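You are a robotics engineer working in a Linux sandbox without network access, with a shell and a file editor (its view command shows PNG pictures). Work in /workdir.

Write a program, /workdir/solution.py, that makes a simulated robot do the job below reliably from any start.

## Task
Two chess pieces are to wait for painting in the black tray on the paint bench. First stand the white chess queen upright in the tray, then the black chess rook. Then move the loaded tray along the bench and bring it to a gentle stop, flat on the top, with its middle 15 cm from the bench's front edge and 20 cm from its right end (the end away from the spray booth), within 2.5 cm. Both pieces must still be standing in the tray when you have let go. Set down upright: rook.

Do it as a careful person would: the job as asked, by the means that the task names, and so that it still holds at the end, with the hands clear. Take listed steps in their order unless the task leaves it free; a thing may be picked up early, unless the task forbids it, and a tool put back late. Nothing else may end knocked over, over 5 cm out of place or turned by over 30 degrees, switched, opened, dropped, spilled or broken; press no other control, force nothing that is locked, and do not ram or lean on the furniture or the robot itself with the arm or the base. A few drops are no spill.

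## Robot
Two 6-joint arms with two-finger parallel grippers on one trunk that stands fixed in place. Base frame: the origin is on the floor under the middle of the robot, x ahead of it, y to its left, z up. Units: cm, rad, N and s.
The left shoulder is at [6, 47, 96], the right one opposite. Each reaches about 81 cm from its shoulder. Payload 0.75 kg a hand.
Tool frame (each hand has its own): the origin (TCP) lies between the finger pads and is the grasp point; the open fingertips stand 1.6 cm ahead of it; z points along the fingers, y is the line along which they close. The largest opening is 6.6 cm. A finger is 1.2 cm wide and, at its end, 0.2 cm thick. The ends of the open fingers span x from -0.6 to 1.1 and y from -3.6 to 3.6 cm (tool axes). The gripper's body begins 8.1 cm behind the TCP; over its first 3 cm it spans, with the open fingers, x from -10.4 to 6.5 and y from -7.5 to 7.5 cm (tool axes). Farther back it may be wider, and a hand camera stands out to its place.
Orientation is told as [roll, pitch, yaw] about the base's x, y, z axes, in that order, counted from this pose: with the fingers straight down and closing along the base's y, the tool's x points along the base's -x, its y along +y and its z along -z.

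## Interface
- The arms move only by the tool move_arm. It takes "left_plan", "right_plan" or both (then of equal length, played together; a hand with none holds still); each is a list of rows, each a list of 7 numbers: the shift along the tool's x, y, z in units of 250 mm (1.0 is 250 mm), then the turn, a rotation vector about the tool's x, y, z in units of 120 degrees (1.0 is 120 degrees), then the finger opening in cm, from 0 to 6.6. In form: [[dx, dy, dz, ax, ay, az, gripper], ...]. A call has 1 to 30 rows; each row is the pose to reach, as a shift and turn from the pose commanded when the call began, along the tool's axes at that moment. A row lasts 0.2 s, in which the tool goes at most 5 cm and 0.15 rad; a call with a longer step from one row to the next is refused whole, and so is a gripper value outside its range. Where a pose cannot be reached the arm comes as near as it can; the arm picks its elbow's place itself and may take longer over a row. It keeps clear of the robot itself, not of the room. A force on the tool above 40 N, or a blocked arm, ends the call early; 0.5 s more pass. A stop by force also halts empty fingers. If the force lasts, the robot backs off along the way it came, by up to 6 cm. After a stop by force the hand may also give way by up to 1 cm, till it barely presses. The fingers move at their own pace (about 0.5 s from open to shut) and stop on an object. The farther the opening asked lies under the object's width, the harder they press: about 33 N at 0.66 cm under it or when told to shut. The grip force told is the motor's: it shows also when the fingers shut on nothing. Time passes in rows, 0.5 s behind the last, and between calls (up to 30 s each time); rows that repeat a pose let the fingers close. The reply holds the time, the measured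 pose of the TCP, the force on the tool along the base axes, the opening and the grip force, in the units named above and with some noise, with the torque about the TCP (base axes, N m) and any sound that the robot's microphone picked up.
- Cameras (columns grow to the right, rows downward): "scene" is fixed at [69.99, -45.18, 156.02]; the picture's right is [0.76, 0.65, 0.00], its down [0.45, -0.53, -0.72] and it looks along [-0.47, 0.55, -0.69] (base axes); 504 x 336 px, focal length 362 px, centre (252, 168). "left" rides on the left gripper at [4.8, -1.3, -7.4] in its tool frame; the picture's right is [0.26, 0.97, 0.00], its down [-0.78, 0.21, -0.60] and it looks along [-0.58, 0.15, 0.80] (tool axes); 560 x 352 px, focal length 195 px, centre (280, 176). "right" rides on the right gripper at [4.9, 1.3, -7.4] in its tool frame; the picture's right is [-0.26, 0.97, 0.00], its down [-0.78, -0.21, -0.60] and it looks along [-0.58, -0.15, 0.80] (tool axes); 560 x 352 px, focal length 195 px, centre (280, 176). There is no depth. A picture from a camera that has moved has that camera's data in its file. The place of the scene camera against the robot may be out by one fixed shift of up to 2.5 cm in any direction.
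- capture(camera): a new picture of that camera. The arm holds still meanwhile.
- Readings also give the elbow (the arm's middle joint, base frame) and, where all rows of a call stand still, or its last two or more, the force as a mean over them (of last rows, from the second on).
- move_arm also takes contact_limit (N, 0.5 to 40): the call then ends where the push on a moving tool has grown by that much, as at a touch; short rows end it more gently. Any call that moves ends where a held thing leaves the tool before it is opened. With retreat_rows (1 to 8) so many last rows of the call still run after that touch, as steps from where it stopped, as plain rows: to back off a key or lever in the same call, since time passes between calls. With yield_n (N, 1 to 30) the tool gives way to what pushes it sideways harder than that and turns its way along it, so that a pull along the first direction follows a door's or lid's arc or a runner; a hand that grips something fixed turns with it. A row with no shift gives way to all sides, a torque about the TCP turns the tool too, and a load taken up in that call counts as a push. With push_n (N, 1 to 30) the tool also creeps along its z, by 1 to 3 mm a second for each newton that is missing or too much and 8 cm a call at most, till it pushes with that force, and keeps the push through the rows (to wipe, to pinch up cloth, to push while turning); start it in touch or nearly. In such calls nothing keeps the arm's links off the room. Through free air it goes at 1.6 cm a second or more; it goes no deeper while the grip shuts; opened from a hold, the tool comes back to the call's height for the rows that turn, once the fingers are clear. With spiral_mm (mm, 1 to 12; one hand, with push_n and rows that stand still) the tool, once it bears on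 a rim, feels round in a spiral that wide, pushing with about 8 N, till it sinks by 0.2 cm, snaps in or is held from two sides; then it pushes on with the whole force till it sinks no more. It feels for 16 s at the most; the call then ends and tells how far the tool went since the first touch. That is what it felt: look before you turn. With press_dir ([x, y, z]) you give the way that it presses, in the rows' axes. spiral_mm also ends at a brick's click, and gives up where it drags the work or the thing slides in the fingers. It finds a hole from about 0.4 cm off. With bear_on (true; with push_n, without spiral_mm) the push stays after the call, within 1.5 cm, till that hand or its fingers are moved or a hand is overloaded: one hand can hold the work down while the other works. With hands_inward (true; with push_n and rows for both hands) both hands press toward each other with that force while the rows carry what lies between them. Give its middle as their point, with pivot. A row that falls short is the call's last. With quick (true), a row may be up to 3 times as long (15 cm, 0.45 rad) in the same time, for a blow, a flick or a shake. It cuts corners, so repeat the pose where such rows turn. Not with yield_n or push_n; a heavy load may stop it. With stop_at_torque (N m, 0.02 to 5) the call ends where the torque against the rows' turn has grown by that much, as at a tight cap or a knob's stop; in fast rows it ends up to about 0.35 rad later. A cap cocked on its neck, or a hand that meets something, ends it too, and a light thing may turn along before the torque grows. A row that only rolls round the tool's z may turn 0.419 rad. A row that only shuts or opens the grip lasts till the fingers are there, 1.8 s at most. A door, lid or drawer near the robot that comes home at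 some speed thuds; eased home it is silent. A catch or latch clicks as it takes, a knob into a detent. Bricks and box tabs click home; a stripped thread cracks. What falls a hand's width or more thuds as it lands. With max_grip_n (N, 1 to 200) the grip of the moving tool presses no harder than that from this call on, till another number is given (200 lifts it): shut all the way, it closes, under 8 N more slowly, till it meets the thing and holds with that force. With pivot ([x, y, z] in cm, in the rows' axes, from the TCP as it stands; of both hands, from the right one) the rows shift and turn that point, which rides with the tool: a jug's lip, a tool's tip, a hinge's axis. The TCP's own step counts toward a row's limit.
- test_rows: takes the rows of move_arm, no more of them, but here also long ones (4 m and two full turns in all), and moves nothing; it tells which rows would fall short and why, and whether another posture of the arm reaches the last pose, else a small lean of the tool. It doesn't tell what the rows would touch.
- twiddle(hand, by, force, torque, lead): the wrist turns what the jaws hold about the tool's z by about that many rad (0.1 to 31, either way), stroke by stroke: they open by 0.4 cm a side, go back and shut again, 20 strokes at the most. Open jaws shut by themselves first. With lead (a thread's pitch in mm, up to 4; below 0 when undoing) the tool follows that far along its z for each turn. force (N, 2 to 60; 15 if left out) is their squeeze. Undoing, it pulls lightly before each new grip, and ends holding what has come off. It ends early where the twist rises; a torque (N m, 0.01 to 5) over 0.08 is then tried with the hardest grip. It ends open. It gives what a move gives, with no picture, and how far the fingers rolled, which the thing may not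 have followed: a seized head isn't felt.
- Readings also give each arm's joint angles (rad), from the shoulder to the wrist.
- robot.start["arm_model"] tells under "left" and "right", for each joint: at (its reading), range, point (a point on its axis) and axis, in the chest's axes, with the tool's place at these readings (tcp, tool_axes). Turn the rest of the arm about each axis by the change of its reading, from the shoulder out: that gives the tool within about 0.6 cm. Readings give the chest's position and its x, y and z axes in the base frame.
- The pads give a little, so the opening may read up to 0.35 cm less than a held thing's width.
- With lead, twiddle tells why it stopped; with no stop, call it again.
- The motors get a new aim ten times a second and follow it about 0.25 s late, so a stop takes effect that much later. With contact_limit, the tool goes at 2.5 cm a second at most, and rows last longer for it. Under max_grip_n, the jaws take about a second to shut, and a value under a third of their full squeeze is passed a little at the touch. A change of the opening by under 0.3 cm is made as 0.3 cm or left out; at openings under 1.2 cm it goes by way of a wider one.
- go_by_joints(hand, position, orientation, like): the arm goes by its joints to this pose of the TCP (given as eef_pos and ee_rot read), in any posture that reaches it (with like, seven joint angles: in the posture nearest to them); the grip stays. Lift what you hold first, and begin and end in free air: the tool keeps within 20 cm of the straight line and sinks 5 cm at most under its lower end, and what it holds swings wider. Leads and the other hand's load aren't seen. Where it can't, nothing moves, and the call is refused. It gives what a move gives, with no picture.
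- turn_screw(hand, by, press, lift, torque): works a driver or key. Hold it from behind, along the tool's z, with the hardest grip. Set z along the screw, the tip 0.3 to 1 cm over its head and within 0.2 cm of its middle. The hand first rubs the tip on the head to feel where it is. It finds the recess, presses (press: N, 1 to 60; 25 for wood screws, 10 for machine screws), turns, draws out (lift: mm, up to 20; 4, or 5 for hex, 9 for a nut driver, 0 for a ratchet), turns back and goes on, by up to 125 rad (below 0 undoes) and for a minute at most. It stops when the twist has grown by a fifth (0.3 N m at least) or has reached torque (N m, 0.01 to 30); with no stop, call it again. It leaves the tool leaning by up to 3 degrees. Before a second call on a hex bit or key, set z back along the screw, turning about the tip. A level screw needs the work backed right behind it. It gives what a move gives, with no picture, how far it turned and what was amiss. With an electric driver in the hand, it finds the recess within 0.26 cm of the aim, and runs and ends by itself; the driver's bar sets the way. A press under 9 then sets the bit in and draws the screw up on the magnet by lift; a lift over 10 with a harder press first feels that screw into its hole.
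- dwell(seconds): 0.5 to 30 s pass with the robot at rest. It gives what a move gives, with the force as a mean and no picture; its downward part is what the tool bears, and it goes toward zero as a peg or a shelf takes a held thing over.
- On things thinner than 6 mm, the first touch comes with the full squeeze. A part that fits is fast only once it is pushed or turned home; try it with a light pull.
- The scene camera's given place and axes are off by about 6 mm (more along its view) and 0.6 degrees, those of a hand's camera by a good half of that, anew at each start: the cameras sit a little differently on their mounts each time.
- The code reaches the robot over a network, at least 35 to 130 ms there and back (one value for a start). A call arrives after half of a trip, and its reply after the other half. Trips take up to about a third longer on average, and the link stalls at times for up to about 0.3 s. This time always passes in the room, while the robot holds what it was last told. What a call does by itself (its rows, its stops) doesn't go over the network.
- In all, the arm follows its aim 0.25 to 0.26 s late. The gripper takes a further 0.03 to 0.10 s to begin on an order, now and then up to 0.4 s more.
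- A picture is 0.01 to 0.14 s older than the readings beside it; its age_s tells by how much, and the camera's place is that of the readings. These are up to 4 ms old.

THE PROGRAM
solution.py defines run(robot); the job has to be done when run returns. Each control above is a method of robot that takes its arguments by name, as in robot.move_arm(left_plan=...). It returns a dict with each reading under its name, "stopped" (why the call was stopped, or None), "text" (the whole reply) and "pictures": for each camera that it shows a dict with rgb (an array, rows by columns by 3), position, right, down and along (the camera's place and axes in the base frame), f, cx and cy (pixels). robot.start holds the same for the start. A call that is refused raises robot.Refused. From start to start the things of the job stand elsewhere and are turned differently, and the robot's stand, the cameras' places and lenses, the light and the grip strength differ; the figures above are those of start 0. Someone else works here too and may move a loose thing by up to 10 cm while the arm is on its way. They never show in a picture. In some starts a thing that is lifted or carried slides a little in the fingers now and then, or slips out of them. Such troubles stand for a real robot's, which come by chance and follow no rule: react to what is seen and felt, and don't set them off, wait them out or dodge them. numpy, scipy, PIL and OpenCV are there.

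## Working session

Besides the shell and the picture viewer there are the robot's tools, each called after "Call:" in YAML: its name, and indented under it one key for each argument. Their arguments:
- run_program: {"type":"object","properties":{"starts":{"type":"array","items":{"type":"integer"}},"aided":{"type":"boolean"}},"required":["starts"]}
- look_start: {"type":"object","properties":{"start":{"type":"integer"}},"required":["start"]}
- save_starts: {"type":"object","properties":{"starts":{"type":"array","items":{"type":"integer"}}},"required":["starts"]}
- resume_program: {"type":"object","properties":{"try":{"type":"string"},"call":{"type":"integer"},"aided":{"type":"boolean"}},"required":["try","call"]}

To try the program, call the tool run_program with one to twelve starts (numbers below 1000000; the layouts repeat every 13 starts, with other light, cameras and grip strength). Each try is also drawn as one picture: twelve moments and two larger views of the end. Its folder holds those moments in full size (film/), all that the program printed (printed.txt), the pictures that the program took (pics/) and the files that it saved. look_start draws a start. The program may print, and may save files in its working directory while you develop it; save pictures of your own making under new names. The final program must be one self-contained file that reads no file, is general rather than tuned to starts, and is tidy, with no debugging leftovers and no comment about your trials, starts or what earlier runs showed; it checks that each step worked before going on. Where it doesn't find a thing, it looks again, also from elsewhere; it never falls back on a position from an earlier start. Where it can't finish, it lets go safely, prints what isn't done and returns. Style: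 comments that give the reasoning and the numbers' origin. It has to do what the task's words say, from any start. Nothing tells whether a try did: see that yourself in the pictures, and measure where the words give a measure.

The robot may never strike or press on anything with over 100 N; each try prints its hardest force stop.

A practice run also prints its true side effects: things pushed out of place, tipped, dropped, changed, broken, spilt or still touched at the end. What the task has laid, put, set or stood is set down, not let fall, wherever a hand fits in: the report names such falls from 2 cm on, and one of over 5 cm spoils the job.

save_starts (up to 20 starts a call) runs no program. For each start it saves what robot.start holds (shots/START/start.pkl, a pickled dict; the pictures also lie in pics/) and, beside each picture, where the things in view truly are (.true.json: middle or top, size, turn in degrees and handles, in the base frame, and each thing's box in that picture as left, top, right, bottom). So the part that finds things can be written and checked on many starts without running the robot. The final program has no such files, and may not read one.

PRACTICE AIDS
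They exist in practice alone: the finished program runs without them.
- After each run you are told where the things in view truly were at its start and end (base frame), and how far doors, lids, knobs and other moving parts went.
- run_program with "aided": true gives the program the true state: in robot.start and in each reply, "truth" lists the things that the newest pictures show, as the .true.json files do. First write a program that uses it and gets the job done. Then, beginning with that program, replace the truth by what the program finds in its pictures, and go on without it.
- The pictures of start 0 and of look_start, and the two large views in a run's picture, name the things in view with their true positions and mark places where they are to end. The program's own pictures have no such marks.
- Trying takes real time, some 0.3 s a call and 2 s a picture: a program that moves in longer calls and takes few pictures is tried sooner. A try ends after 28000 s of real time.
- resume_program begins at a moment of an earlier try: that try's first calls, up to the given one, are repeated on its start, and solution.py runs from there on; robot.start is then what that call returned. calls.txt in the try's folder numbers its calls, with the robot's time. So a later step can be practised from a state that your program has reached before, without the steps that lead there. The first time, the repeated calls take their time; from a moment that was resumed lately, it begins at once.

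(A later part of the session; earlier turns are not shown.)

```bash
cd /workdir/dev; ls -la . src; wc -l src/*.py; cat src/10_head.py src/20_geom.py src/30_view.py src/35_map.py
```

```text
.:
total 4556
drwxr-xr-x 4 agent agent    4096 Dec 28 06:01 .
drwxr-xr-x 7 agent agent    4096 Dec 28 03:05 ..
-rw-r--r-- 1 agent agent     805 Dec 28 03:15 a2.py
-rw-r--r-- 1 agent agent    1092 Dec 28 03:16 a3.py
-rw-r--r-- 1 agent agent     678 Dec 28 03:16 a4.py
-rw-r--r-- 1 agent agent    3916 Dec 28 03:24 a5.py
-rw-r--r-- 1 agent agent    1463 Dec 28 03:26 a6.py
-rw-r--r-- 1 agent agent     695 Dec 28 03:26 a7.py
-rw-r--r-- 1 agent agent     814 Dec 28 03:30 a8.py
-rw-r--r-- 1 agent agent     613 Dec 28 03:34 b1.py
-rw-r--r-- 1 agent agent     502 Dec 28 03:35 b2.py
-rw-r--r-- 1 agent agent     856 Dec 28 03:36 b3.py
-rw-r--r-- 1 agent agent    1572 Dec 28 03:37 b4.py
-rw-r--r-- 1 agent agent     839 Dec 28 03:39 b5.py
-rw-r--r-- 1 agent agent    2161 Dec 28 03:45 b6.py
-rw-r--r-- 1 agent agent     392 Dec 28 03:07 ba0.py
-rw-r--r-- 1 agent agent     544 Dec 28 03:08 ba1.py
-rw-r--r-- 1 agent agent     792 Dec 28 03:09 ba2.py
-rw-r--r-- 1 agent agent    1380 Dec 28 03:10 ba3.py
-rw-r--r-- 1 agent agent     818 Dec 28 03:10 ba4.py
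-rw-r--r-- 1 agent agent    2588 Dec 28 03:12 base.py
-rw-r--r-- 1 agent agent     636 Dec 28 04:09 c1.py
-rw-r--r-- 1 agent agent    1504 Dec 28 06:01 c10.py
-rw-r--r-- 1 agent agent     482 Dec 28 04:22 c2.py
-rw-r--r-- 1 agent agent     216 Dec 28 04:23 c3.py
-rw-r--r-- 1 agent agent     664 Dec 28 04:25 c4.py
-rw-r--r-- 1 agent agent     773 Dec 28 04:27 c5.py
-rw-r--r-- 1 agent agent    2244 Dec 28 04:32 c6.py
-rw-r--r-- 1 agent agent    1099 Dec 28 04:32 c7.py
-rw-r--r-- 1 agent agent    1334 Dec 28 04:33 c8.py
-rw-r--r-- 1 agent agent    1403 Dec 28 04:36 c9.py
-rw-r--r-- 1 agent agent    1305 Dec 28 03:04 e1.py
-rw-r--r-- 1 agent agent    1388 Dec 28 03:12 e2.py
-rw-r--r-- 1 agent agent     806 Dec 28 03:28 e3.py
-rw-r--r-- 1 agent agent     969 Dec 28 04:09 ev.py
-rw-r--r-- 1 agent agent    1710 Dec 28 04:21 ev2.py
-rw-r--r-- 1 agent agent    1337 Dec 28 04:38 fault.py
-rw-r--r-- 1 agent agent    2186 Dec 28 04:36 lib.py
-rw-r--r-- 1 agent agent  564783 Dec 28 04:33 m1.png
-rw-r--r-- 1 agent agent  536884 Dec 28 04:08 m2.png
-rw-r--r-- 1 agent agent     696 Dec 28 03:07 mont.py
-rw-r--r-- 1 agent agent    1406 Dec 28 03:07 ortho.py
-rw-r--r-- 1 agent agent     681 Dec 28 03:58 rec.py
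-rw-r--r-- 1 agent agent    6903 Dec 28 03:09 reg.py
-rw-r--r-- 1 agent agent     360 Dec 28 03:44 sh.py
-rw-r--r-- 1 agent agent     517 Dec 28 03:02 sheet.py
-rw-r--r-- 1 agent agent 1493649 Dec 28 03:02 sheet_a.png
-rw-r--r-- 1 agent agent 1858327 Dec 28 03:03 sheet_b.png
drwxr-xr-x 2 agent agent    4096 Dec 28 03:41 src
drwxr-xr-x 2 agent agent    4096 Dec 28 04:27 src_v1
-rw-r--r-- 1 agent agent     749 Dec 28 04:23 t_reach.py
-rw-r--r-- 1 agent agent     598 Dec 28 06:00 tl.py
-rw-r--r-- 1 agent agent     726 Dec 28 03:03 tr.py

src:
total 104
drwxr-xr-x 2 agent agent  4096 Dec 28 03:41 .
drwxr-xr-x 4 agent agent  4096 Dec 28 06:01 ..
-rw-r--r-- 1 agent agent   866 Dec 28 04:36 10_head.py
-rw-r--r-- 1 agent agent  2704 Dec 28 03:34 20_geom.py
-rw-r--r-- 1 agent agent  5934 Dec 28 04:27 30_view.py
-rw-r--r-- 1 agent agent 13002 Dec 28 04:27 35_map.py
-rw-r--r-- 1 agent agent 10506 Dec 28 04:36 40_things.py
-rw-r--r-- 1 agent agent  8219 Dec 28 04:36 50_arm.py
-rw-r--r-- 1 agent agent  2103 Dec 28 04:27 60_room.py
-rw-r--r-- 1 agent agent  8718 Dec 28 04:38 70_scene.py
-rw-r--r-- 1 agent agent  7058 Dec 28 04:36 75_plan.py
-rw-r--r-- 1 agent agent 15522 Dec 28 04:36 80_job.py
   23 src/10_head.py
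   87 src/20_geom.py
  125 src/30_view.py
  260 src/35_map.py
  211 src/40_things.py
  163 src/50_arm.py
   45 src/60_room.py
  165 src/70_scene.py
  132 src/75_plan.py
  335 src/80_job.py
 1546 total
"""Stand the queen, then the rook, in the black tray; then slide the tray to its place.

The hands are some degrees off their readings, so every hand picture is first located
against a map of the bench's wood grain. That gives the true pose of the hand, and the
outlines of the pieces, the tray and the bench are then fitted in the located pictures.
Lengths are in cm and angles in rad, in the base frame unless said otherwise.
"""
import itertools
from functools import partial

import cv2
import numpy as np
from scipy.optimize import least_squares
from scipy.spatial import cKDTree
from scipy.spatial.transform import Rotation

DEG = np.pi / 180
UP = np.array([0.0, 0.0, 1.0])

# Height of the bench top in the map: the usual 90 of a workbench. The survey measures each
# hand's height over the real top, so a few cm of difference only shift the map.
TOP = 90.0


class Trouble(Exception):
    """A step did not work; the text says what was seen or felt."""


# ---------------------------------------------------------------------------- geometry

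def turn(vector):
    return Rotation.from_rotvec(vector).as_matrix()


def turn_vector(matrix):
    return Rotation.from_matrix(matrix).as_rotvec()


def orthonormal(matrix):
    u, _, vt = np.linalg.svd(matrix)
    return u @ vt


def wrap(angle, period=2 * np.pi):
    return (angle + period / 2) % period - period / 2


def bearing(vector):
    return np.arctan2(vector[1], vector[0])


def level(heading):
    return np.array([np.cos(heading), np.sin(heading), 0.0])


class Pose:
    """A place and a matrix whose columns are the axes."""

    def __init__(self, place, axes=np.eye(3)):
        self.place, self.axes = np.array(place, float), axes

    def __call__(self, points):
        return np.asarray(points, float) @ self.axes.T + self.place

    def __matmul__(self, other):
        return Pose(self(other.place), self.axes @ other.axes)

    def inverse(self):
        return Pose(-self.place @ self.axes, self.axes.T)

    def shifted(self, shift):
        return Pose(self.place + shift, self.axes)

    def changed(self, change):
        """Turned about its own place by change[:3] and shifted by change[3:]."""
        return Pose(self.place + change[3:], turn(change[:3]) @ self.axes)

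    def change_to(self, other):
        return np.r_[turn_vector(other.axes @ self.axes.T), other.place - self.place]

    def toward(self, other, share):
        return self.changed(self.change_to(other) * share)


FINGERS_DOWN = np.diag([-1.0, 1.0, -1.0])


def hand_axes(heading, lean):
    """Jaws that close level, across the heading; the fingers lean forward along it."""
    return turn(heading * UP) @ turn([0.0, -lean, 0.0]) @ FINGERS_DOWN



def climb(score, spread, first=1500, rounds=10):
    """The change that scores best, found by a cloud of trials that draws together.

    `score` marks a whole array of changes at once; `spread` is how far off each number may be.
    """
    chance = np.random.default_rng(0)
    trials = chance.normal(size=(first, len(spread))) * spread
    trials[0] = 0
    marks, keep = score(trials), max(8, first // 80)
    for step in range(rounds):
        best = np.argsort(-marks)[:keep]
        trials, marks = trials[best], marks[best]
        one, two, three = trials[chance.integers(keep, size=(3, 20 * keep))]
        blur = chance.normal(size=one.shape) * spread * 0.1 * 0.8 ** step
        fresh = one + 0.4 * (two - three) + blur
        trials, marks = np.vstack([trials, fresh]), np.r_[marks, score(fresh)]
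    return trials[np.argmax(marks)], marks.max()


# ---------------------------------------------------------------------------- pictures

# A finger as its camera sees it, in tool axes, with y counted outward from its pad: the two
# corners of the tip, and the two edges that run back from them (per cm along the finger).
TIP_FAR, TIP_NEAR = np.array([-0.32, 0.07, 1.6]), np.array([0.75, 0.12, 1.6])
EDGE_FAR, EDGE_NEAR = np.array([-0.136, 0.0, -1.0]), np.array([0.20, 0.43, -1.0])
FINGER_COVER = np.array([TIP_FAR + 10.5 * EDGE_FAR, TIP_FAR, TIP_NEAR, TIP_NEAR + 3 * EDGE_NEAR,
                         [2.3, 1.0, -3.6], [2.3, 5.0, -3.0], [-1.7, 9.0, -8.9]])


def camera_pose(picture):
    axes = np.array([picture["right"], picture["down"], picture["along"]], float).T
    return Pose(picture["position"], orthonormal(axes))


def on_finger(points, side, width):
    return (points + [0.0, width / 2, 0.0]) * [1, side, 1]


def sample(image, pixels):
    """The image between its pixels; 0 outside."""
    flat = np.clip(pixels, -9, 9999).astype(np.float32).reshape(len(pixels), -1, 2)
    return cv2.remap(image, flat, None, cv2.INTER_LINEAR).reshape(pixels.shape[:-1])


def blurred(image, sigma):
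    return cv2.GaussianBlur(image.astype(np.float32), (0, 0), sigma)


def fill_slices(canvas, pixels, value):
    rings = np.rint(pixels).clip(-9999, 9999).astype(np.int32)
    for lower, upper in zip(rings, rings[1:]):
        cv2.fillConvexPoly(canvas, cv2.convexHull(np.vstack([lower, upper])), value)


SHADE_CLIP = 0.4


class View:
    """A hand camera's picture, told apart into wood, dark and white."""

    def __init__(self, picture, arm):
        self.arm, self.width, self.error = arm, arm.width(), arm.error.copy()
        self.read = camera_pose(picture) @ arm.told_mount.inverse()
        self.focal, self.centre = picture["f"], np.array([picture["cx"], picture["cy"]]) - 0.5
        self.rgb = blurred(picture["rgb"], 0.6) + 2

    def camera(self):
        return self.read.changed(self.error) @ self.arm.mount

    def project(self, points, camera=None):
        seen = (camera or self.camera()).inverse()(points)
        return self.centre + self.focal * seen[..., :2] / np.maximum(seen[..., 2:], 0.01)

    def rays(self, pixels):
        """Lines of sight in the camera's own axes."""
        flat = (pixels - self.centre) / self.focal
        return np.concatenate([flat, np.ones_like(flat[..., :1])], -1)

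    def uncovered(self, things, margin):
        """The pixels that show neither the fingers nor one of these things."""
        free = np.ones_like(self.free)
        for thing in things:
            if thing.pose is not None:
                fill_slices(free, self.project(thing.pose(thing.rings)), 0)
        return cv2.erode(free, np.ones((margin, margin))) * self.free

    def classify(self):
        """Colours count against this picture's wood, as light and colour cast vary."""
        free = np.ones(self.rgb.shape[:2], np.uint8)
        for side in (-1, 1):
            corners = self.project(on_finger(FINGER_COVER, side, self.width), self.arm.mount)
            cv2.fillPoly(free, [np.rint(corners).astype(np.int32)], 0)
        self.free = cv2.erode(free, np.ones((9, 9))).astype(np.float32)
        red, green, blue = np.moveaxis(self.rgb, -1, 0)
        light, warmth = self.rgb.mean(-1), np.log(red / blue)
        tint = np.log(red * blue / green ** 2)
        # Pale wood has 1.3 to 1.7 times as much red as blue. The brighter half of such
        # pixels is the top; the floor and the bench's front are about half as bright.
        warm = (self.free > 0) & (warmth > 0.15) & (np.abs(tint + 0.15) < 0.2)
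        if not warm.any():
            raise Trouble("a picture shows no bench top")
        top = warm & (light >= 0.75 * np.percentile(light[warm], 90))
        red, green, blue = np.moveaxis(self.rgb / np.median(self.rgb[top], 0), -1, 0)
        self.light = (red + green + blue) / 3
        self.wood = ((np.log(blue / red) < 0.14) & (self.light > 0.35)
                     & (np.abs(np.log(red * blue / green ** 2)) < 0.2)).astype(np.float32)
        # The cues are linear in brightness, so that blur does not move their edges. Against
        # wood, a neutral colour has 1.2 times the green and 1.5 times the blue of its red;
        # more green than that marks a coloured thing.
        coloured = 8 * np.maximum(green - 1.22 * red, 0)
        pale = 5 * (blue - red) / np.maximum(self.light, 0.5) - 3 * coloured
        self.cues = {"dark": np.clip(1.3 - 1.6 * self.light - coloured, 0, 1),
                     "white": pale.clip(0, 1) * np.clip(3 * self.light - 0.6, 0, 1),
                     "shade": np.log(self.light.clip(0, SHADE_CLIP) + 0.02),
                     "top": np.clip(self.light, 0, 1) * self.wood}
        return self


def calibrate_mount(arm, views):
    """Find where the camera sits against the fingers: its bracket is some mm off the drawing.

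    The fingers are black in all of the pictures, while what lies behind them changes.
    """
    bright = np.log(np.max([view.rgb.mean(-1) for view in views], 0) + 20)
    along = np.linspace(0.12, 0.88, 8)[:, None]
    edges = [TIP_NEAR + 2.5 * (1 - along) * EDGE_NEAR, TIP_NEAR + along * (TIP_FAR - TIP_NEAR),
             TIP_FAR + 2.5 * along * EDGE_FAR]
    view = views[0]

    def score(shifts):
        total = 0
        for side, edge in itertools.product((-1, 1), edges):
            points = on_finger(edge, side, view.width) - shifts[:, None]
            pixels = view.project(points, arm.told_mount)
            run = pixels[:, -1:] - pixels[:, :1]
            out = run[..., ::-1] * [-side, side] / np.linalg.norm(run, axis=-1, keepdims=True)
            for step in (1, 3):
                total = total + (sample(bright, pixels + step * out)
                                 - sample(bright, pixels - step * out)).mean(1)
        return total

    arm.mount = arm.told_mount.shifted(climb(score, np.full(3, 0.4), 4000)[0])


# ------------------------------------------------------------------------ the bench's map

CELL = 0.25
# All of the top that the arms can reach, and a hand's width more.
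GRID = np.stack(np.meshgrid(np.arange(12, 88, CELL), np.arange(-48, 60, CELL), [TOP],
                            indexing="ij"), -1)[:, :, 0]
PATCH = 12    # cells from the middle of a patch of grain to its edge


def land(places, lines):
    """Where lines of sight from these places meet the bench top."""
    return (places + lines * (TOP - places[..., 2:]) / lines[..., 2:])[..., :2]


def footprint(view):
    """How many cm of the top one pixel spans at each cell, along the line of sight."""
    camera = view.camera()
    depth = (GRID - camera.place) @ camera.axes[:, 2]
    return np.where(depth > 1, depth ** 2 / (view.focal * (camera.place[2] - TOP)), np.inf)


def grain(view, on_top):
    """The wood's fine pattern as seen from straight above, and how well each cell is seen."""
    pixels, span = view.project(GRID), footprint(view)
    clean = cv2.morphologyEx(view.wood, cv2.MORPH_CLOSE, np.ones((3, 3))) * view.free
    clean = cv2.erode(clean, np.ones((5, 5)), borderValue=0)
    seen = ((sample(clean, pixels) > 0.9) & (span < 0.9) & on_top).astype(np.float32)
    shade = np.log(view.light + 0.03)
    shade = np.where(span < 0.15, sample(blurred(shade, 1.2), pixels), sample(shade, pixels))
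    # Shadows are wider than 1.2 cm, and the seams would outweigh the grain if not clipped.
    fine, wide = (blurred(shade * seen, cm / CELL) / (blurred(seen, cm / CELL) + 1e-4)
                  for cm in (0.25, 1.2))
    return np.clip(fine - wide, -0.08, 0.08) * seen, seen


def likeness(one, other, reach):
    """Patches of one grain picture, each with its correlation at every shift in the other."""
    wide, wide_seen = (np.pad(image, reach) for image in other)
    size = 2 * PATCH + 1
    shared = cv2.blur(one[1] * other[1], (size, size))[PATCH:-PATCH:PATCH, PATCH:-PATCH:PATCH]
    noise = size ** 2 * 0.003 ** 2
    for row, column in np.argwhere(shared > 0.45) * PATCH:
        patch, seen = (image[row:row + size, column:column + size] for image in one)
        window = np.s_[row:row + size + 2 * reach, column:column + size + 2 * reach]
        product, power, own_power = (cv2.matchTemplate(a, b, cv2.TM_CCORR) for a, b in (
            (wide[window], patch), (wide[window] ** 2, seen), (wide_seen[window], patch ** 2)))
        yield (GRID[row + PATCH, column + PATCH],
               product / np.sqrt((np.abs(power) + noise) * (np.abs(own_power) + noise)))


def matches(one, other, reach):
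    """Places of the same grain in both, and weights that are weak along the fibres."""
    for place, table in likeness(one, other, reach):
        row, column = np.unravel_index(table.argmax(), table.shape)
        if table.max() < 0.6 or not (0 < row < 2 * reach and 0 < column < 2 * reach):
            continue
        near = table[row - 1:row + 2, column - 1:column + 2].astype(float)
        slope = np.array([near[2, 1] - near[0, 1], near[1, 2] - near[1, 0]]) / 2
        skew = (near[0, 2] + near[2, 0] - near[0, 0] - near[2, 2]) / 4
        bend = np.array([[2 * near[1, 1] - near[2, 1] - near[0, 1], skew],
                         [skew, 2 * near[1, 1] - near[1, 2] - near[1, 0]]])
        sharpness, ways = np.linalg.eigh(bend)
        if sharpness[0] > 1e-3:
            shift = np.array([row, column]) - reach + np.linalg.solve(bend, slope)
            weight = (ways * np.sqrt(sharpness / (1.02 - table.max()))).T * 2.5 / CELL
            yield place, place + np.r_[shift * CELL, 0], weight


def errors_spread(degrees, cm):
    return np.repeat([degrees * DEG, cm], 3)


class GrainMap:
    """The wood grain of the bench top, against which pictures are located."""

    def __init__(self):
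        self.on_top = np.ones(GRID.shape[:2], bool)
        self.clear()

    def clear(self):
        self.total, self.weight = np.zeros((2, *GRID.shape[:2]), np.float32)

    def add(self, view):
        pattern, seen = grain(view, self.on_top)
        weight = seen / (footprint(view).clip(0.2, 1) ** 2).astype(np.float32)
        self.total += pattern * weight
        self.weight += weight

    def picture(self):
        return self.total / (self.weight + 1e-6), (self.weight > 0).astype(np.float32)

    def backdrop(self, view):
        """The pixels that have the top behind them; against wall or floor no outline is sure."""
        camera = view.camera()
        pixels = np.dstack(np.indices(view.free.shape)[::-1])[::4, ::4] + 1.5
        lines = view.rays(pixels) @ camera.axes.T
        lines[..., 2] = np.minimum(lines[..., 2], -0.01)
        top = cv2.dilate(self.on_top.astype(np.float32), np.ones((7, 7)))
        return cv2.resize(sample(top, cells_of(land(camera.place, lines))), view.free.shape[::-1])

    def search(self, view, spread):
        """Bring a view's pose near to the true one, from as far off as `spread`."""
        reach = 24
        found = list(likeness(grain(view, self.on_top), self.picture(), reach))
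        if len(found) < 4:
            return
        places, tables = map(np.array, zip(*found))
        tables = np.pad(np.maximum(tables, 0) ** 2, ((0, 0), (1, 1), (1, 1)))
        eye, hand = view.camera().place, view.read.changed(view.error).place

        def score(changes):
            turns = turn(changes[:, :3])
            eyes = hand + changes[:, 3:] + turns @ (eye - hand)
            landed = land(eyes[:, None], (places - eye) @ turns.transpose(0, 2, 1))
            cells = np.rint((landed - places[:, :2]) / CELL).astype(int) + reach + 1
            rows, columns = np.moveaxis(cells.clip(0, 2 * reach + 2), -1, 0)
            return tables[np.arange(len(places)), rows, columns].mean(1)

        change = climb(score, spread, 8000)[0]
        view.error = view.read.change_to(view.read.changed(view.error).changed(change))

    def locate(self, view):
        """Set a view's true pose; returns whether enough of the grain agrees on it."""
        expected = view.error
        # The readings' error changes by up to some 2 degrees and 0.5 cm with the posture.
        spread = errors_spread(2.0, 0.5)
        self.search(view, spread)
        for reach in (6, 3):
            found = list(matches(grain(view, self.on_top), self.picture(), reach))
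            if len(found) < 6:
                view.error = expected
                return False
            here, there, weights = map(np.array, zip(*found))
            rays = view.rays(view.project(here))

            def misfit(error):
                camera = view.read.changed(error) @ view.arm.mount
                miss = land(camera.place, rays @ camera.axes.T) - there[:, :2]
                return np.r_[(weights @ miss[..., None]).ravel(), (error - expected) / spread * 2]

            fit = least_squares(misfit, view.error, x_scale=spread, loss="cauchy", f_scale=1.5)
            view.error = fit.x
        view.agree = np.sum(np.linalg.norm(fit.fun[:-6].reshape(-1, 2), axis=1) < 2)
        if view.agree < 6:
            view.error = expected
        return view.agree >= 6

    def adjust(self, views, reach):
        """Fit all poses at once to the grain that the views share, and draw the map anew.

        The readings give the scale and the frame: an arm's error stays within about 0.7
        degrees and 0.15 cm while the hand keeps its direction, and is itself some degrees
        and some mm (in height, also whatever the top differs from TOP).
        """
        grains = [grain(view, self.on_top) for view in views]
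        found = [(i, j, views[i].rays(views[i].project(here)),
                  views[j].rays(views[j].project(there)), weight)
                 for i, j in itertools.combinations(range(len(views)), 2)
                 for here, there, weight in matches(grains[i], grains[j], reach)]
        if len(found) < 10 * len(views):
            raise Trouble("the pictures of the bench top do not fit together")
        first, second, first_rays, second_rays, weights = map(np.array, zip(*found))
        sides = np.array([view.arm.side for view in views])
        heights = np.array([view.camera().place[2] - TOP for view in views])
        own_spread = np.r_[[4 * DEG] * 3, 0.5, 0.5, 2.0]

        def misfit(flat, trust):
            errors = flat.reshape(-1, 6)
            cameras = [v.read.changed(e) @ v.arm.mount for v, e in zip(views, errors)]
            places, axes = np.array([c.place for c in cameras]), np.array([c.axes for c in cameras])
            miss = np.subtract(*(land(places[k], (axes[k] @ rays[..., None])[..., 0])
                                 for k, rays in ((first, first_rays), (second, second_rays))))
            # Counted at the first scale, or a smaller map would seem to fit better.
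            miss *= heights.mean() / (places[:, 2] - TOP).mean()
            parts = [(trust * (weights @ miss[..., None])[..., 0]).ravel()]
            for side in set(sides):
                mean = errors[sides == side].mean(0)
                parts += [((errors[sides == side] - mean) / errors_spread(0.7, 0.15)).ravel(),
                          mean / own_spread]
            return np.concatenate(parts)

        flat = np.concatenate([view.error for view in views])
        for _ in range(4):
            miss = misfit(flat, 1.0)[:2 * len(found)].reshape(-1, 2)
            trust = (1 + (miss ** 2).sum(1, keepdims=True) / 2) ** -0.5
            flat = least_squares(misfit, flat, args=(trust,), max_nfev=3,
                                 x_scale=np.tile(own_spread, len(views))).x
        self.clear()
        for view, error in zip(views, flat.reshape(-1, 6)):
            view.error = error
            self.add(view)

    def build(self, views):
        """Join the views one by one, those of one arm starting from its last error."""
        for last, view in zip([None] + views, views):
            known = last is not None and last.arm is view.arm
            if known:
                view.error = last.error
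            self.search(view, errors_spread(2.0, 0.7) if known else errors_spread(4.5, 1.3))
            self.add(view)
        for reach in (8, 4):
            self.adjust(views, reach)


def overhead(frees, image_of, height=0.0):
    """What each view shows at this height over each cell, and how much each one counts.

    `frees` holds each view's usable pixels.
    """
    values, weights = [], []
    for view, free in frees.items():
        pixels = view.project(GRID + height * UP)
        values.append(sample(image_of(view), pixels))
        weights.append((sample(free, pixels) > 0.9) / footprint(view).clip(0.15))
    return np.array(values), np.array(weights)


def cells_of(points):
    """Column and row in the map's pictures."""
    return (points[..., 1::-1] - GRID[0, 0, 1::-1]) / CELL


def find_edge(views, way, middle):
    """The top's edge across x (way 0) or y (way 1), as a point and the direction inward.

    A view counts only where it looks out over the edge, for the bench's faces are wood too.
    """
    values, weights = overhead({view: view.free for view in views}, lambda view: view.cues["top"])
    eyes = np.array([view.camera().place[way] for view in views])
    weights = weights ** 2 * (GRID[..., way] < eyes[:, None, None] - 1)
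    top = ((values * weights).sum(0) / (weights.sum(0) + 1e-6)).astype(np.float32)
    seen = cv2.erode(weights.any(0).astype(np.float32), np.ones((3, 3)), borderValue=0)
    heading, along = way * np.pi / 2, np.arange(-35, 35, 0.5)[:, None]
    for spread, depths in (([4 * DEG, 10.0], (0.5, 1.5, 3.0)), ([DEG, 0.5], (0.25, 0.6))):
        def score(changes):
            inward = (turn(changes[:, :1] * UP) @ level(heading))[:, None]
            line = middle + changes[:, 1, None, None] * inward + along * np.cross(UP, inward)
            sides = [cells_of(line + np.multiply.outer([depth, -depth], inward)) for depth in depths]
            return np.mean([(sample(top, inner) - sample(top, outer)) * sample(seen, inner)
                            * sample(seen, outer) for inner, outer in sides], 0).sum(1) * 0.5

        (angle, shift), length = climb(score, np.array(spread), 3000)
        heading += angle
        middle = middle + shift * level(heading)
    if length < 5:    # cm of edge, if it had full contrast
        raise Trouble("an edge of the bench is not to be seen")
    return middle, level(heading)


def find_corner(views):
    """The top's front right corner, with x across the bench and y along it."""
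    # The search begins where the edges of a bench that suits the arms' reach would be.
    front, across = find_edge(views, 0, np.array([30.0, 5.0, TOP]))
    end, along = find_edge(views, 1, np.array([55.0, -25.0, TOP]))
    if abs(across @ along) > np.sin(4 * DEG):
        raise Trouble("the edges found do not make a square corner")
    place = np.linalg.solve([across, along, UP], [across @ front, along @ end, TOP])
    return Pose(place, turn(bearing(across + np.cross(along, UP)) * UP))
```

```bash
cd /workdir/dev; cat src/40_things.py src/50_arm.py
```

```text
# ------------------------------------------------------------------------------ things

TRAY_LENGTH, TRAY_WIDTH, TRAY_HEIGHT = 16.0, 11.0, 3.0
TRAY_CORNER, TRAY_WALL, TRAY_FLOOR = 2.75, 0.5, 0.4
# Height and radius along each piece, measured from its outline.
QUEEN_PROFILE = [(0, 1.3), (0.33, 1.3), (0.8, 0.86), (2.5, 0.5), (2.6, 0.87), (2.9, 0.52),
                 (5.0, 1.0), (5.2, 0.42), (5.8, 0.18)]
ROOK_PROFILE = [(0, 1.3), (0.3, 1.3), (0.75, 0.88), (2.42, 0.5), (2.52, 0.85), (2.8, 0.52),
                (3.45, 0.92), (4.6, 0.92)]
ROUND = np.array([level(angle) for angle in np.arange(60) * 6 * DEG])


def turned_rings(profile):
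    heights, radii = np.array(profile).T
    steps = np.union1d(heights, np.arange(0, heights[-1], 0.2))
    return np.interp(steps, heights, radii)[:, None, None] * ROUND + steps[:, None, None] * UP


def tray_rings():
    """A box with round corners; its x is across the tray and its y along it."""
    half = np.array([TRAY_WIDTH / 2 - TRAY_CORNER, TRAY_LENGTH / 2 - TRAY_CORNER, 0])
    around = np.array([level(angle) for angle in np.arange(120) * 3 * DEG]) * [6, 8, 0]
    core = np.clip(around, -half, half)
    rim = core + TRAY_CORNER * (around - core) / np.linalg.norm(around - core, axis=1)[:, None]
    return rim + np.linspace(0, TRAY_HEIGHT, 9)[:, None, None] * UP


def facing(eye, points):
    """Two axes across the line of sight to these points, and where they appear on them, in cm."""
    ahead = points.reshape(-1, 3).mean(0) - eye
    distance = np.linalg.norm(ahead)
    across = np.linalg.svd(ahead[None])[2][1:]
    depths = ((points - eye) @ ahead / distance).clip(0.5)
    return across, (points - eye) @ across.T * distance / depths[..., None]


def outline(eye, rings):
    """Points of a solid that make its outline from this eye, and their directions outward."""
    across, flat = facing(eye, rings)
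    flat = (flat - flat.min((0, 1))) * 190 / np.ptp(flat, axis=(0, 1)).max() + 5
    canvas = np.zeros((200, 200), np.uint8)
    fill_slices(canvas, flat, 1)
    border = cv2.findContours(canvas, cv2.RETR_EXTERNAL, cv2.CHAIN_APPROX_NONE)[0][0][:, 0]
    run = (np.roll(border, -4, 0) - np.roll(border, 4, 0))[::8]
    outward = run[:, ::-1] * [-1, 1] / np.linalg.norm(run, axis=1, keepdims=True).clip(1)
    nearest = cKDTree(flat.reshape(-1, 2)).query(border[::8])[1]
    return rings.reshape(-1, 3)[nearest], outward @ across


class Thing:
    """A solid made of rings, with its origin in the middle of its underside."""

    def __init__(self, name, cue, rings):
        self.name, self.cue, self.rings = name, cue, rings
        self.height = rings[-1, 0, 2]
        self.pose = None

    def middle(self, pose=None):
        return (pose or self.pose)(self.height / 2 * UP)

    def edges(self, eye, pose):
        """Points on its edges, their directions outward, and how many make the outline."""
        points, outward = outline(eye, pose(self.rings))
        return points, outward, len(points)

    def by_outline(self, view, pose, blur):
        """Probes on both sides of its edges, and a judge of how far the cue falls between."""
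        eye = view.camera().place
        points, outward, length = self.edges(eye, pose)
        # A step of under a pixel and a half would be lost in the picture's own blur.
        step = max(blur, 1.5 * np.linalg.norm(self.middle(pose) - eye) / view.focal)
        probes = points + np.multiply.outer(np.array([-1, -2.6, 1, 2.6]) * step, outward)

        def judge(pixels, free):
            pixels = pixels.reshape(len(pixels), 4, -1, 2)
            values, seen = sample(view.cues[self.cue], pixels), sample(free, pixels).min(1)
            fall = (values[:, :2] - values[:, 2:]).mean(1)
            return (fall * seen).sum(1) / length, seen[:, :length].mean(1)

        return probes.reshape(-1, 3), judge

    def fit(self, frees, method, pose, spread, shares=(1.0, 0.25, 0.08)):
        """Move the solid until it suits the views best, as judged by `method`.

        `frees` holds each view's usable pixels. `spread` tells how far the solid may be turned
        about, and shifted along, its own heading, the level line across that, and the upright.
        Returns the pose, its mark from 0 to 1, and how many whole sights of it were had.
        """
        axes = turn((bearing(pose.axes[:, 1]) - np.pi / 2) * UP)
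        for share in shares:
            middle, sights = self.middle(pose), []
            for view, free in frees.items():
                probes, judge = method(view, pose, 0.2 if share == 1 else 0.1)
                if sample(free, view.project(probes)[None]).any():
                    sights.append((view, view.camera(), probes - middle, judge))
            if not sights:
                return pose, 0.0, 0.0

            def measure(changes):
                turns, shifts = turn(changes[:, :3] @ axes.T), middle + changes[:, 3:] @ axes.T
                return np.sum([judge(view.project(probes @ turns.transpose(0, 2, 1)
                                                  + shifts[:, None], camera), frees[view])
                               for view, camera, probes, judge in sights], 0)

            change = climb(lambda changes: measure(changes)[0], spread * share, 400, 6)[0]
            turning = turn(axes @ change[:3])
            pose = Pose(middle + axes @ change[3:] + turning @ (pose.place - middle),
                        turning @ pose.axes)
        (total,), (shown,) = measure(change[None])
        return pose, total / max(shown, 0.25), shown


class Tray(Thing):
    def __init__(self):
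        super().__init__("tray", "dark", tray_rings())

    def edges(self, eye, pose):
        """A wall seen at a slant mirrors the wood; the black then begins at its rim instead."""
        points, outward, length = super().edges(eye, pose)
        rim, rim_outward = outline(eye, pose(self.rings[[-1, -1]]))
        near = cKDTree(points).query(rim)[0] > 1.0
        return np.vstack([points, rim[near]]), np.vstack([outward, rim_outward[near]]), length

    def floor_pixels(self, view):
        """Where a view looks through the opening on to the floor, 0.4 cm clear of the walls."""
        inset = 1 - 2 * (TRAY_WALL + 0.4) / np.array([TRAY_WIDTH, TRAY_LENGTH, np.inf])
        masks = np.zeros((2, *view.free.shape), np.uint8)
        for mask, ring in zip(masks, self.rings[[1, -1]] * inset):
            fill_slices(mask, view.project(self.pose([ring, ring])), 1)
        return masks.min(0)


class Piece(Thing):
    """A chess piece; `head` is the height of the middle of its head, where it is gripped."""

    def __init__(self, name, cue, profile, head):
        super().__init__(name, cue, turned_rings(profile))
        self.head = head
        corners = np.array([(0, 0), *profile, (self.height, 0)])
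        line = np.vstack([np.linspace(a, b, int(np.linalg.norm(b - a) / 0.08) + 2)[1:]
                          for a, b in zip(corners, corners[1:])])
        run = np.gradient(line, axis=0)
        run /= np.linalg.norm(run, axis=1, keepdims=True)
        self.skin = (line[:, 1, None, None] * ROUND + line[:, 0, None, None] * UP).reshape(-1, 3)
        self.normals = (run[:, 0, None, None] * ROUND - run[:, 1, None, None] * UP).reshape(-1, 3)

    def upright(self, pose=None):
        return (pose or self.pose).axes[2, 2] > np.cos(15 * DEG)

    def resting(self, floor, heading=0.0, tilt=0.0):
        """The pose in which it touches the floor, with its middle over that point of it."""
        axes = turn(heading * UP) @ turn([0.0, tilt, 0.0])
        place = floor - self.height / 2 * axes[:, 2] * [1, 1, 0]
        return Pose(place - (self.rings @ axes[2]).min() * UP, axes)

    def by_shading(self, view, pose, blur):
        """Probes on and round it, and a judge of how well their brightness suits its shape.

        Black on the black tray has no outline. But the light comes from above and the piece is
        glossy: a face is the brighter the more it looks up, mirrors what is above, and is seen
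        at a slant. The weights were fitted to pictures, as log brightness over the tray's floor.
        """
        eye, skin, cell = view.camera().place, pose(self.skin), 0.12 + blur / 2
        across, flat = facing(eye, skin)
        cells = np.rint(flat / cell).astype(int).clip(-30, 30) + 35
        nearest = np.full((71, 71), -1)
        order = np.argsort(-np.linalg.norm(skin - eye, axis=1))
        nearest[tuple(cells[order].T)] = order
        on = nearest[nearest >= 0]
        around = cv2.dilate(np.uint8(nearest >= 0), np.ones((5, 5))) > (nearest >= 0)
        probes = np.vstack([skin[on], skin.mean(0) + (np.argwhere(around) - 35) * cell @ across])
        normals, back = self.normals[on] @ pose.axes.T, np.cross(*across)
        back *= np.sign(back[2])
        squarely = (normals @ back).clip(0)
        mirrored = 2 * squarely * normals[:, 2] - back[2]
        due = 0.36 * normals[:, 2].clip(0) + 0.44 * mirrored + 0.78 * (1 - squarely) ** 2 - 0.43
        due = np.r_[due, np.zeros(around.sum())]

        def judge(pixels, free):
            seen = sample(free, pixels)
            one, other = (values - (values * seen).sum(1, keepdims=True)
                          / (seen.sum(1, keepdims=True) + 1e-6)
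                          for values in (sample(view.cues["shade"], pixels), due))
            # The 0.1 keeps faint patterns, such as noise and soft shadows, from counting.
            powers = ((one ** 2 + 0.1 ** 2) * seen).sum(1) * (other ** 2 * seen).sum(1)
            shown = seen.mean(1)
            return (one * other * seen).sum(1) / np.sqrt(powers + 1e-6) * shown, shown

        return probes, judge


def on_bench_spread(degrees, cm):
    return np.array([0, 0, degrees * DEG, cm, cm, 0])


def blobs(frees, cue, height, size, on_top, count):
    """The likeliest places of a thing this many cm across, seen alike by all views."""
    values, weights = overhead(frees, lambda view: view.cues[cue], height)
    weights = np.minimum(weights, 3)
    agreed = np.exp((np.log(values + 0.1) * weights).sum(0) / (weights.sum(0) + 1e-6)) - 0.1
    seen = weights.any(0) & on_top
    inner, outer = (blurred(agreed * seen, cm / CELL) / (blurred(seen, cm / CELL) + 0.05)
                    for cm in (size / 4, size))
    peaks = (inner - outer) * seen
    places = []
    for _ in range(count):
        places.append(GRID[np.unravel_index(peaks.argmax(), peaks.shape)])
        peaks[np.linalg.norm(GRID - places[-1], axis=-1) < size] = -1
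    return places

# -------------------------------------------------------------------------------- arms

# Friction holds each joint this far behind its command (half of the dead band that shows
# between commands and readings), from the shoulder out.
FRICTION_LAG = np.array([0.12, 1.0, 0.5, 0.15, 0.25, 0.15]) * DEG
ROW_TIME, MOST_ROWS = 0.2, 30
WIDE_OPEN = 6.6
MOST_STRAIN = 1.2


class Link:
    """The robot and its newest readings."""

    def __init__(self, robot):
        self.robot, self.readings = robot, robot.start

    def call(self, control, **arguments):
        try:
            self.readings = getattr(self.robot, control)(**arguments)
        except self.robot.Refused as refusal:
            raise Trouble(f"the robot refused a move ({refusal})") from refusal
        return self.readings


class Arm:
    """One arm, moved in terms of where its hand truly is."""

    def __init__(self, link, name):
        self.link, self.name = link, name
        self.side = 1 if name == "left" else -1
        start = link.robot.start
        model = start["arm_model"][name]
        chest = Pose(start["chest position"], orthonormal(np.array(start["chest axes"]).T))
        self.used = [i for i, (low, high) in enumerate(model["range"]) if high > low]
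        self.at, self.limits, points, axes = (
            np.array(model[key])[self.used] for key in ("at", "range", "point", "axis"))
        self.pivots = chest(points)
        self.spins = axes @ chest.axes.T / np.linalg.norm(axes, axis=1, keepdims=True)
        self.tool = chest @ Pose(model["tcp"], orthonormal(np.array(model["tool_axes"]).T))
        self.shoulder = self.pivots[1]
        self.hand_length = np.linalg.norm(self.tool.place - self.pivots[4])
        self.upper_arm, self.forearm = np.linalg.norm(
            self.pivots[[2, 4]] - self.pivots[[1, 2]], axis=1)
        picture = start["pictures"][name]
        self.mount = self.told_mount = self.read().inverse() @ camera_pose(picture)
        self.error = np.zeros(6)    # from the pose as read to the true one
        self.lag = np.zeros(6)      # by how much each joint's command leads it now
        self.opening = self.last_opening = WIDE_OPEN
        self.grip_height = None

    def read(self):
        readings = self.link.readings
        axes = Rotation.from_euler("xyz", readings[self.name + "_ee_rot"]).as_matrix()
        return Pose(readings[self.name + "_eef_pos"], axes @ FINGERS_DOWN)

    def pose(self):
        return self.read().changed(self.error)

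    def width(self):
        return self.link.readings[self.name + "_width"]

    def joints(self):
        return np.array(self.link.readings[self.name + "_joint angles"])[self.used]

    def forward(self, joints):
        """The tool's pose, and each joint's pivot and axis."""
        frame, pivots, spins = Pose(np.zeros(3)), [], []
        for pivot, spin, axes in zip(self.pivots, self.spins,
                                     turn(self.spins * (joints - self.at)[:, None])):
            pivots.append(frame(pivot))
            spins.append(frame.axes @ spin)
            frame = frame @ Pose(pivot - axes @ pivot, axes)
        return frame @ self.tool, np.array(pivots), np.array(spins)

    def solve(self, target, joints):
        """Joint angles for a pose as read, by damped least squares from the given ones."""
        weights = np.repeat([self.hand_length, 1.0], 3)
        for _ in range(40):
            tool, pivots, spins = self.forward(joints)
            miss = tool.change_to(target) * weights
            if np.linalg.norm(miss) < 0.002:
                break
            rate = np.hstack([spins, np.cross(spins, tool.place - pivots)]) * weights
            joints = joints + np.clip(
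                np.linalg.solve(rate @ rate.T + 0.1 * np.eye(6), rate @ miss), -0.3, 0.3)
        return joints

    def twist(self, pose):
        """How far the hand's heading is turned from the direction in which the arm reaches."""
        span = pose(-self.hand_length * UP) - self.shoulder
        return wrap(bearing(pose.axes[:, 1]) - np.pi / 2 - bearing(span))

    def strain(self, pose):
        """How near a pose is to the arm's limits: 0 at ease, and about 1 close to them."""
        span = pose(-self.hand_length * UP) - self.shoulder
        length, facing = np.linalg.norm(span), bearing(span)
        # The last 2.5 cm of stretch take so much torque that the force reading nears its stop.
        stretch = 1 - (self.upper_arm + self.forearm - 2.5 - length) / 5
        if stretch > MOST_STRAIN or length < 25:
            return np.inf
        slope = np.arcsin(span[2] / length) - np.arccos(
            (length ** 2 + self.forearm ** 2 - self.upper_arm ** 2) / (2 * length * self.forearm))
        bend = np.arccos((level(facing) * np.cos(slope) + UP * np.sin(slope)) @ pose.axes[:, 2])
        return max(0, stretch, 1 - (self.limits[4, 1] - 0.15 - bend) / 0.3,
                   abs(self.twist(pose)) / (95 * DEG))

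    def play(self, poses, **options):
        """One call through these true poses; returns why it stopped, or None.

        A joint that turns round has to cross its dead band first, which would drop or raise
        the hand by up to 2 cm. So each row's command leads each joint by its friction lag.
        """
        behind = turned_at = joints = self.solve(self.read(), self.joints())
        lag, rows = self.lag, []
        origin = self.forward(joints + lag)[0].inverse()
        for pose in poses:
            joints = self.solve(pose.changed(-self.error), joints)
            moving = np.abs(joints - behind) > 0.04 * DEG    # less is lost in the readings
            turned_at = np.where(moving & ((joints - behind) * lag < 0), behind, turned_at)
            lag = np.where(moving, np.sign(joints - behind) * FRICTION_LAG, lag)
            behind = np.where(moving, joints, behind)
            step = origin @ self.forward(joints + lag)[0]
            row = [*step.place / 25, *turn_vector(step.axes) / (120 * DEG), self.opening]
            rows.append([float(value) for value in row])
        stopped = self.link.call("move_arm", **{self.name + "_plan": rows}, **options)["stopped"]
        reached = self.solve(self.read(), self.joints())
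        followed = (reached - turned_at) * np.sign(lag) > 0.1 * DEG
        stuck_lag = np.clip(joints + lag - reached, -FRICTION_LAG, FRICTION_LAG)
        # A stop takes the command back to about where the hand is.
        self.lag = np.zeros(6) if stopped else np.where(followed, lag, stuck_lag)
        return stopped

    def glide(self, target, speed=8.0, **options):
        """A straight move that starts and ends softly; returns why it stopped, or None."""
        start = self.pose()
        change = start.change_to(target)
        # 0.3 rad/s on average leaves room for the lag within a row's 0.15 rad.
        seconds = max(np.linalg.norm(change[3:]) / speed, np.linalg.norm(change[:3]) / 0.28)
        count = max(2, int(np.ceil(seconds / ROW_TIME)) + 1)
        if count > MOST_ROWS:
            return (self.glide(start.toward(target, 0.5), speed, **options)
                    or self.glide(target, speed, **options))
        shares = np.arange(1, count + 1) / count
        return self.play([start.toward(target, s * s * (3 - 2 * s)) for s in shares], **options)

    def go(self, target, speed=8.0, within=np.inf):
        """Move through free air, and mend what friction leaves, down to `within`."""
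        for tries_left in range(3, -1, -1):
            stopped = self.glide(target, speed)
            # Near full stretch, the joints' friction alone can read as 40 N and stop the arm.
            if stopped and not (tries_left and "force" in stopped and self.strain(self.pose()) > 0.7):
                raise Trouble(f"the {self.name} arm was stopped: {stopped}")
            if not stopped and np.linalg.norm(self.pose().place - target.place) < within:
                break

    def set_jaws(self, opening, **options):
        if opening == 0:
            self.last_opening, self.grip_height = self.opening, self.pose().place[2]
        self.opening = float(opening)
        rows = [[0.0] * 6 + [self.opening]] * 3
        self.link.call("move_arm", **{self.name + "_plan": rows}, **options)
```

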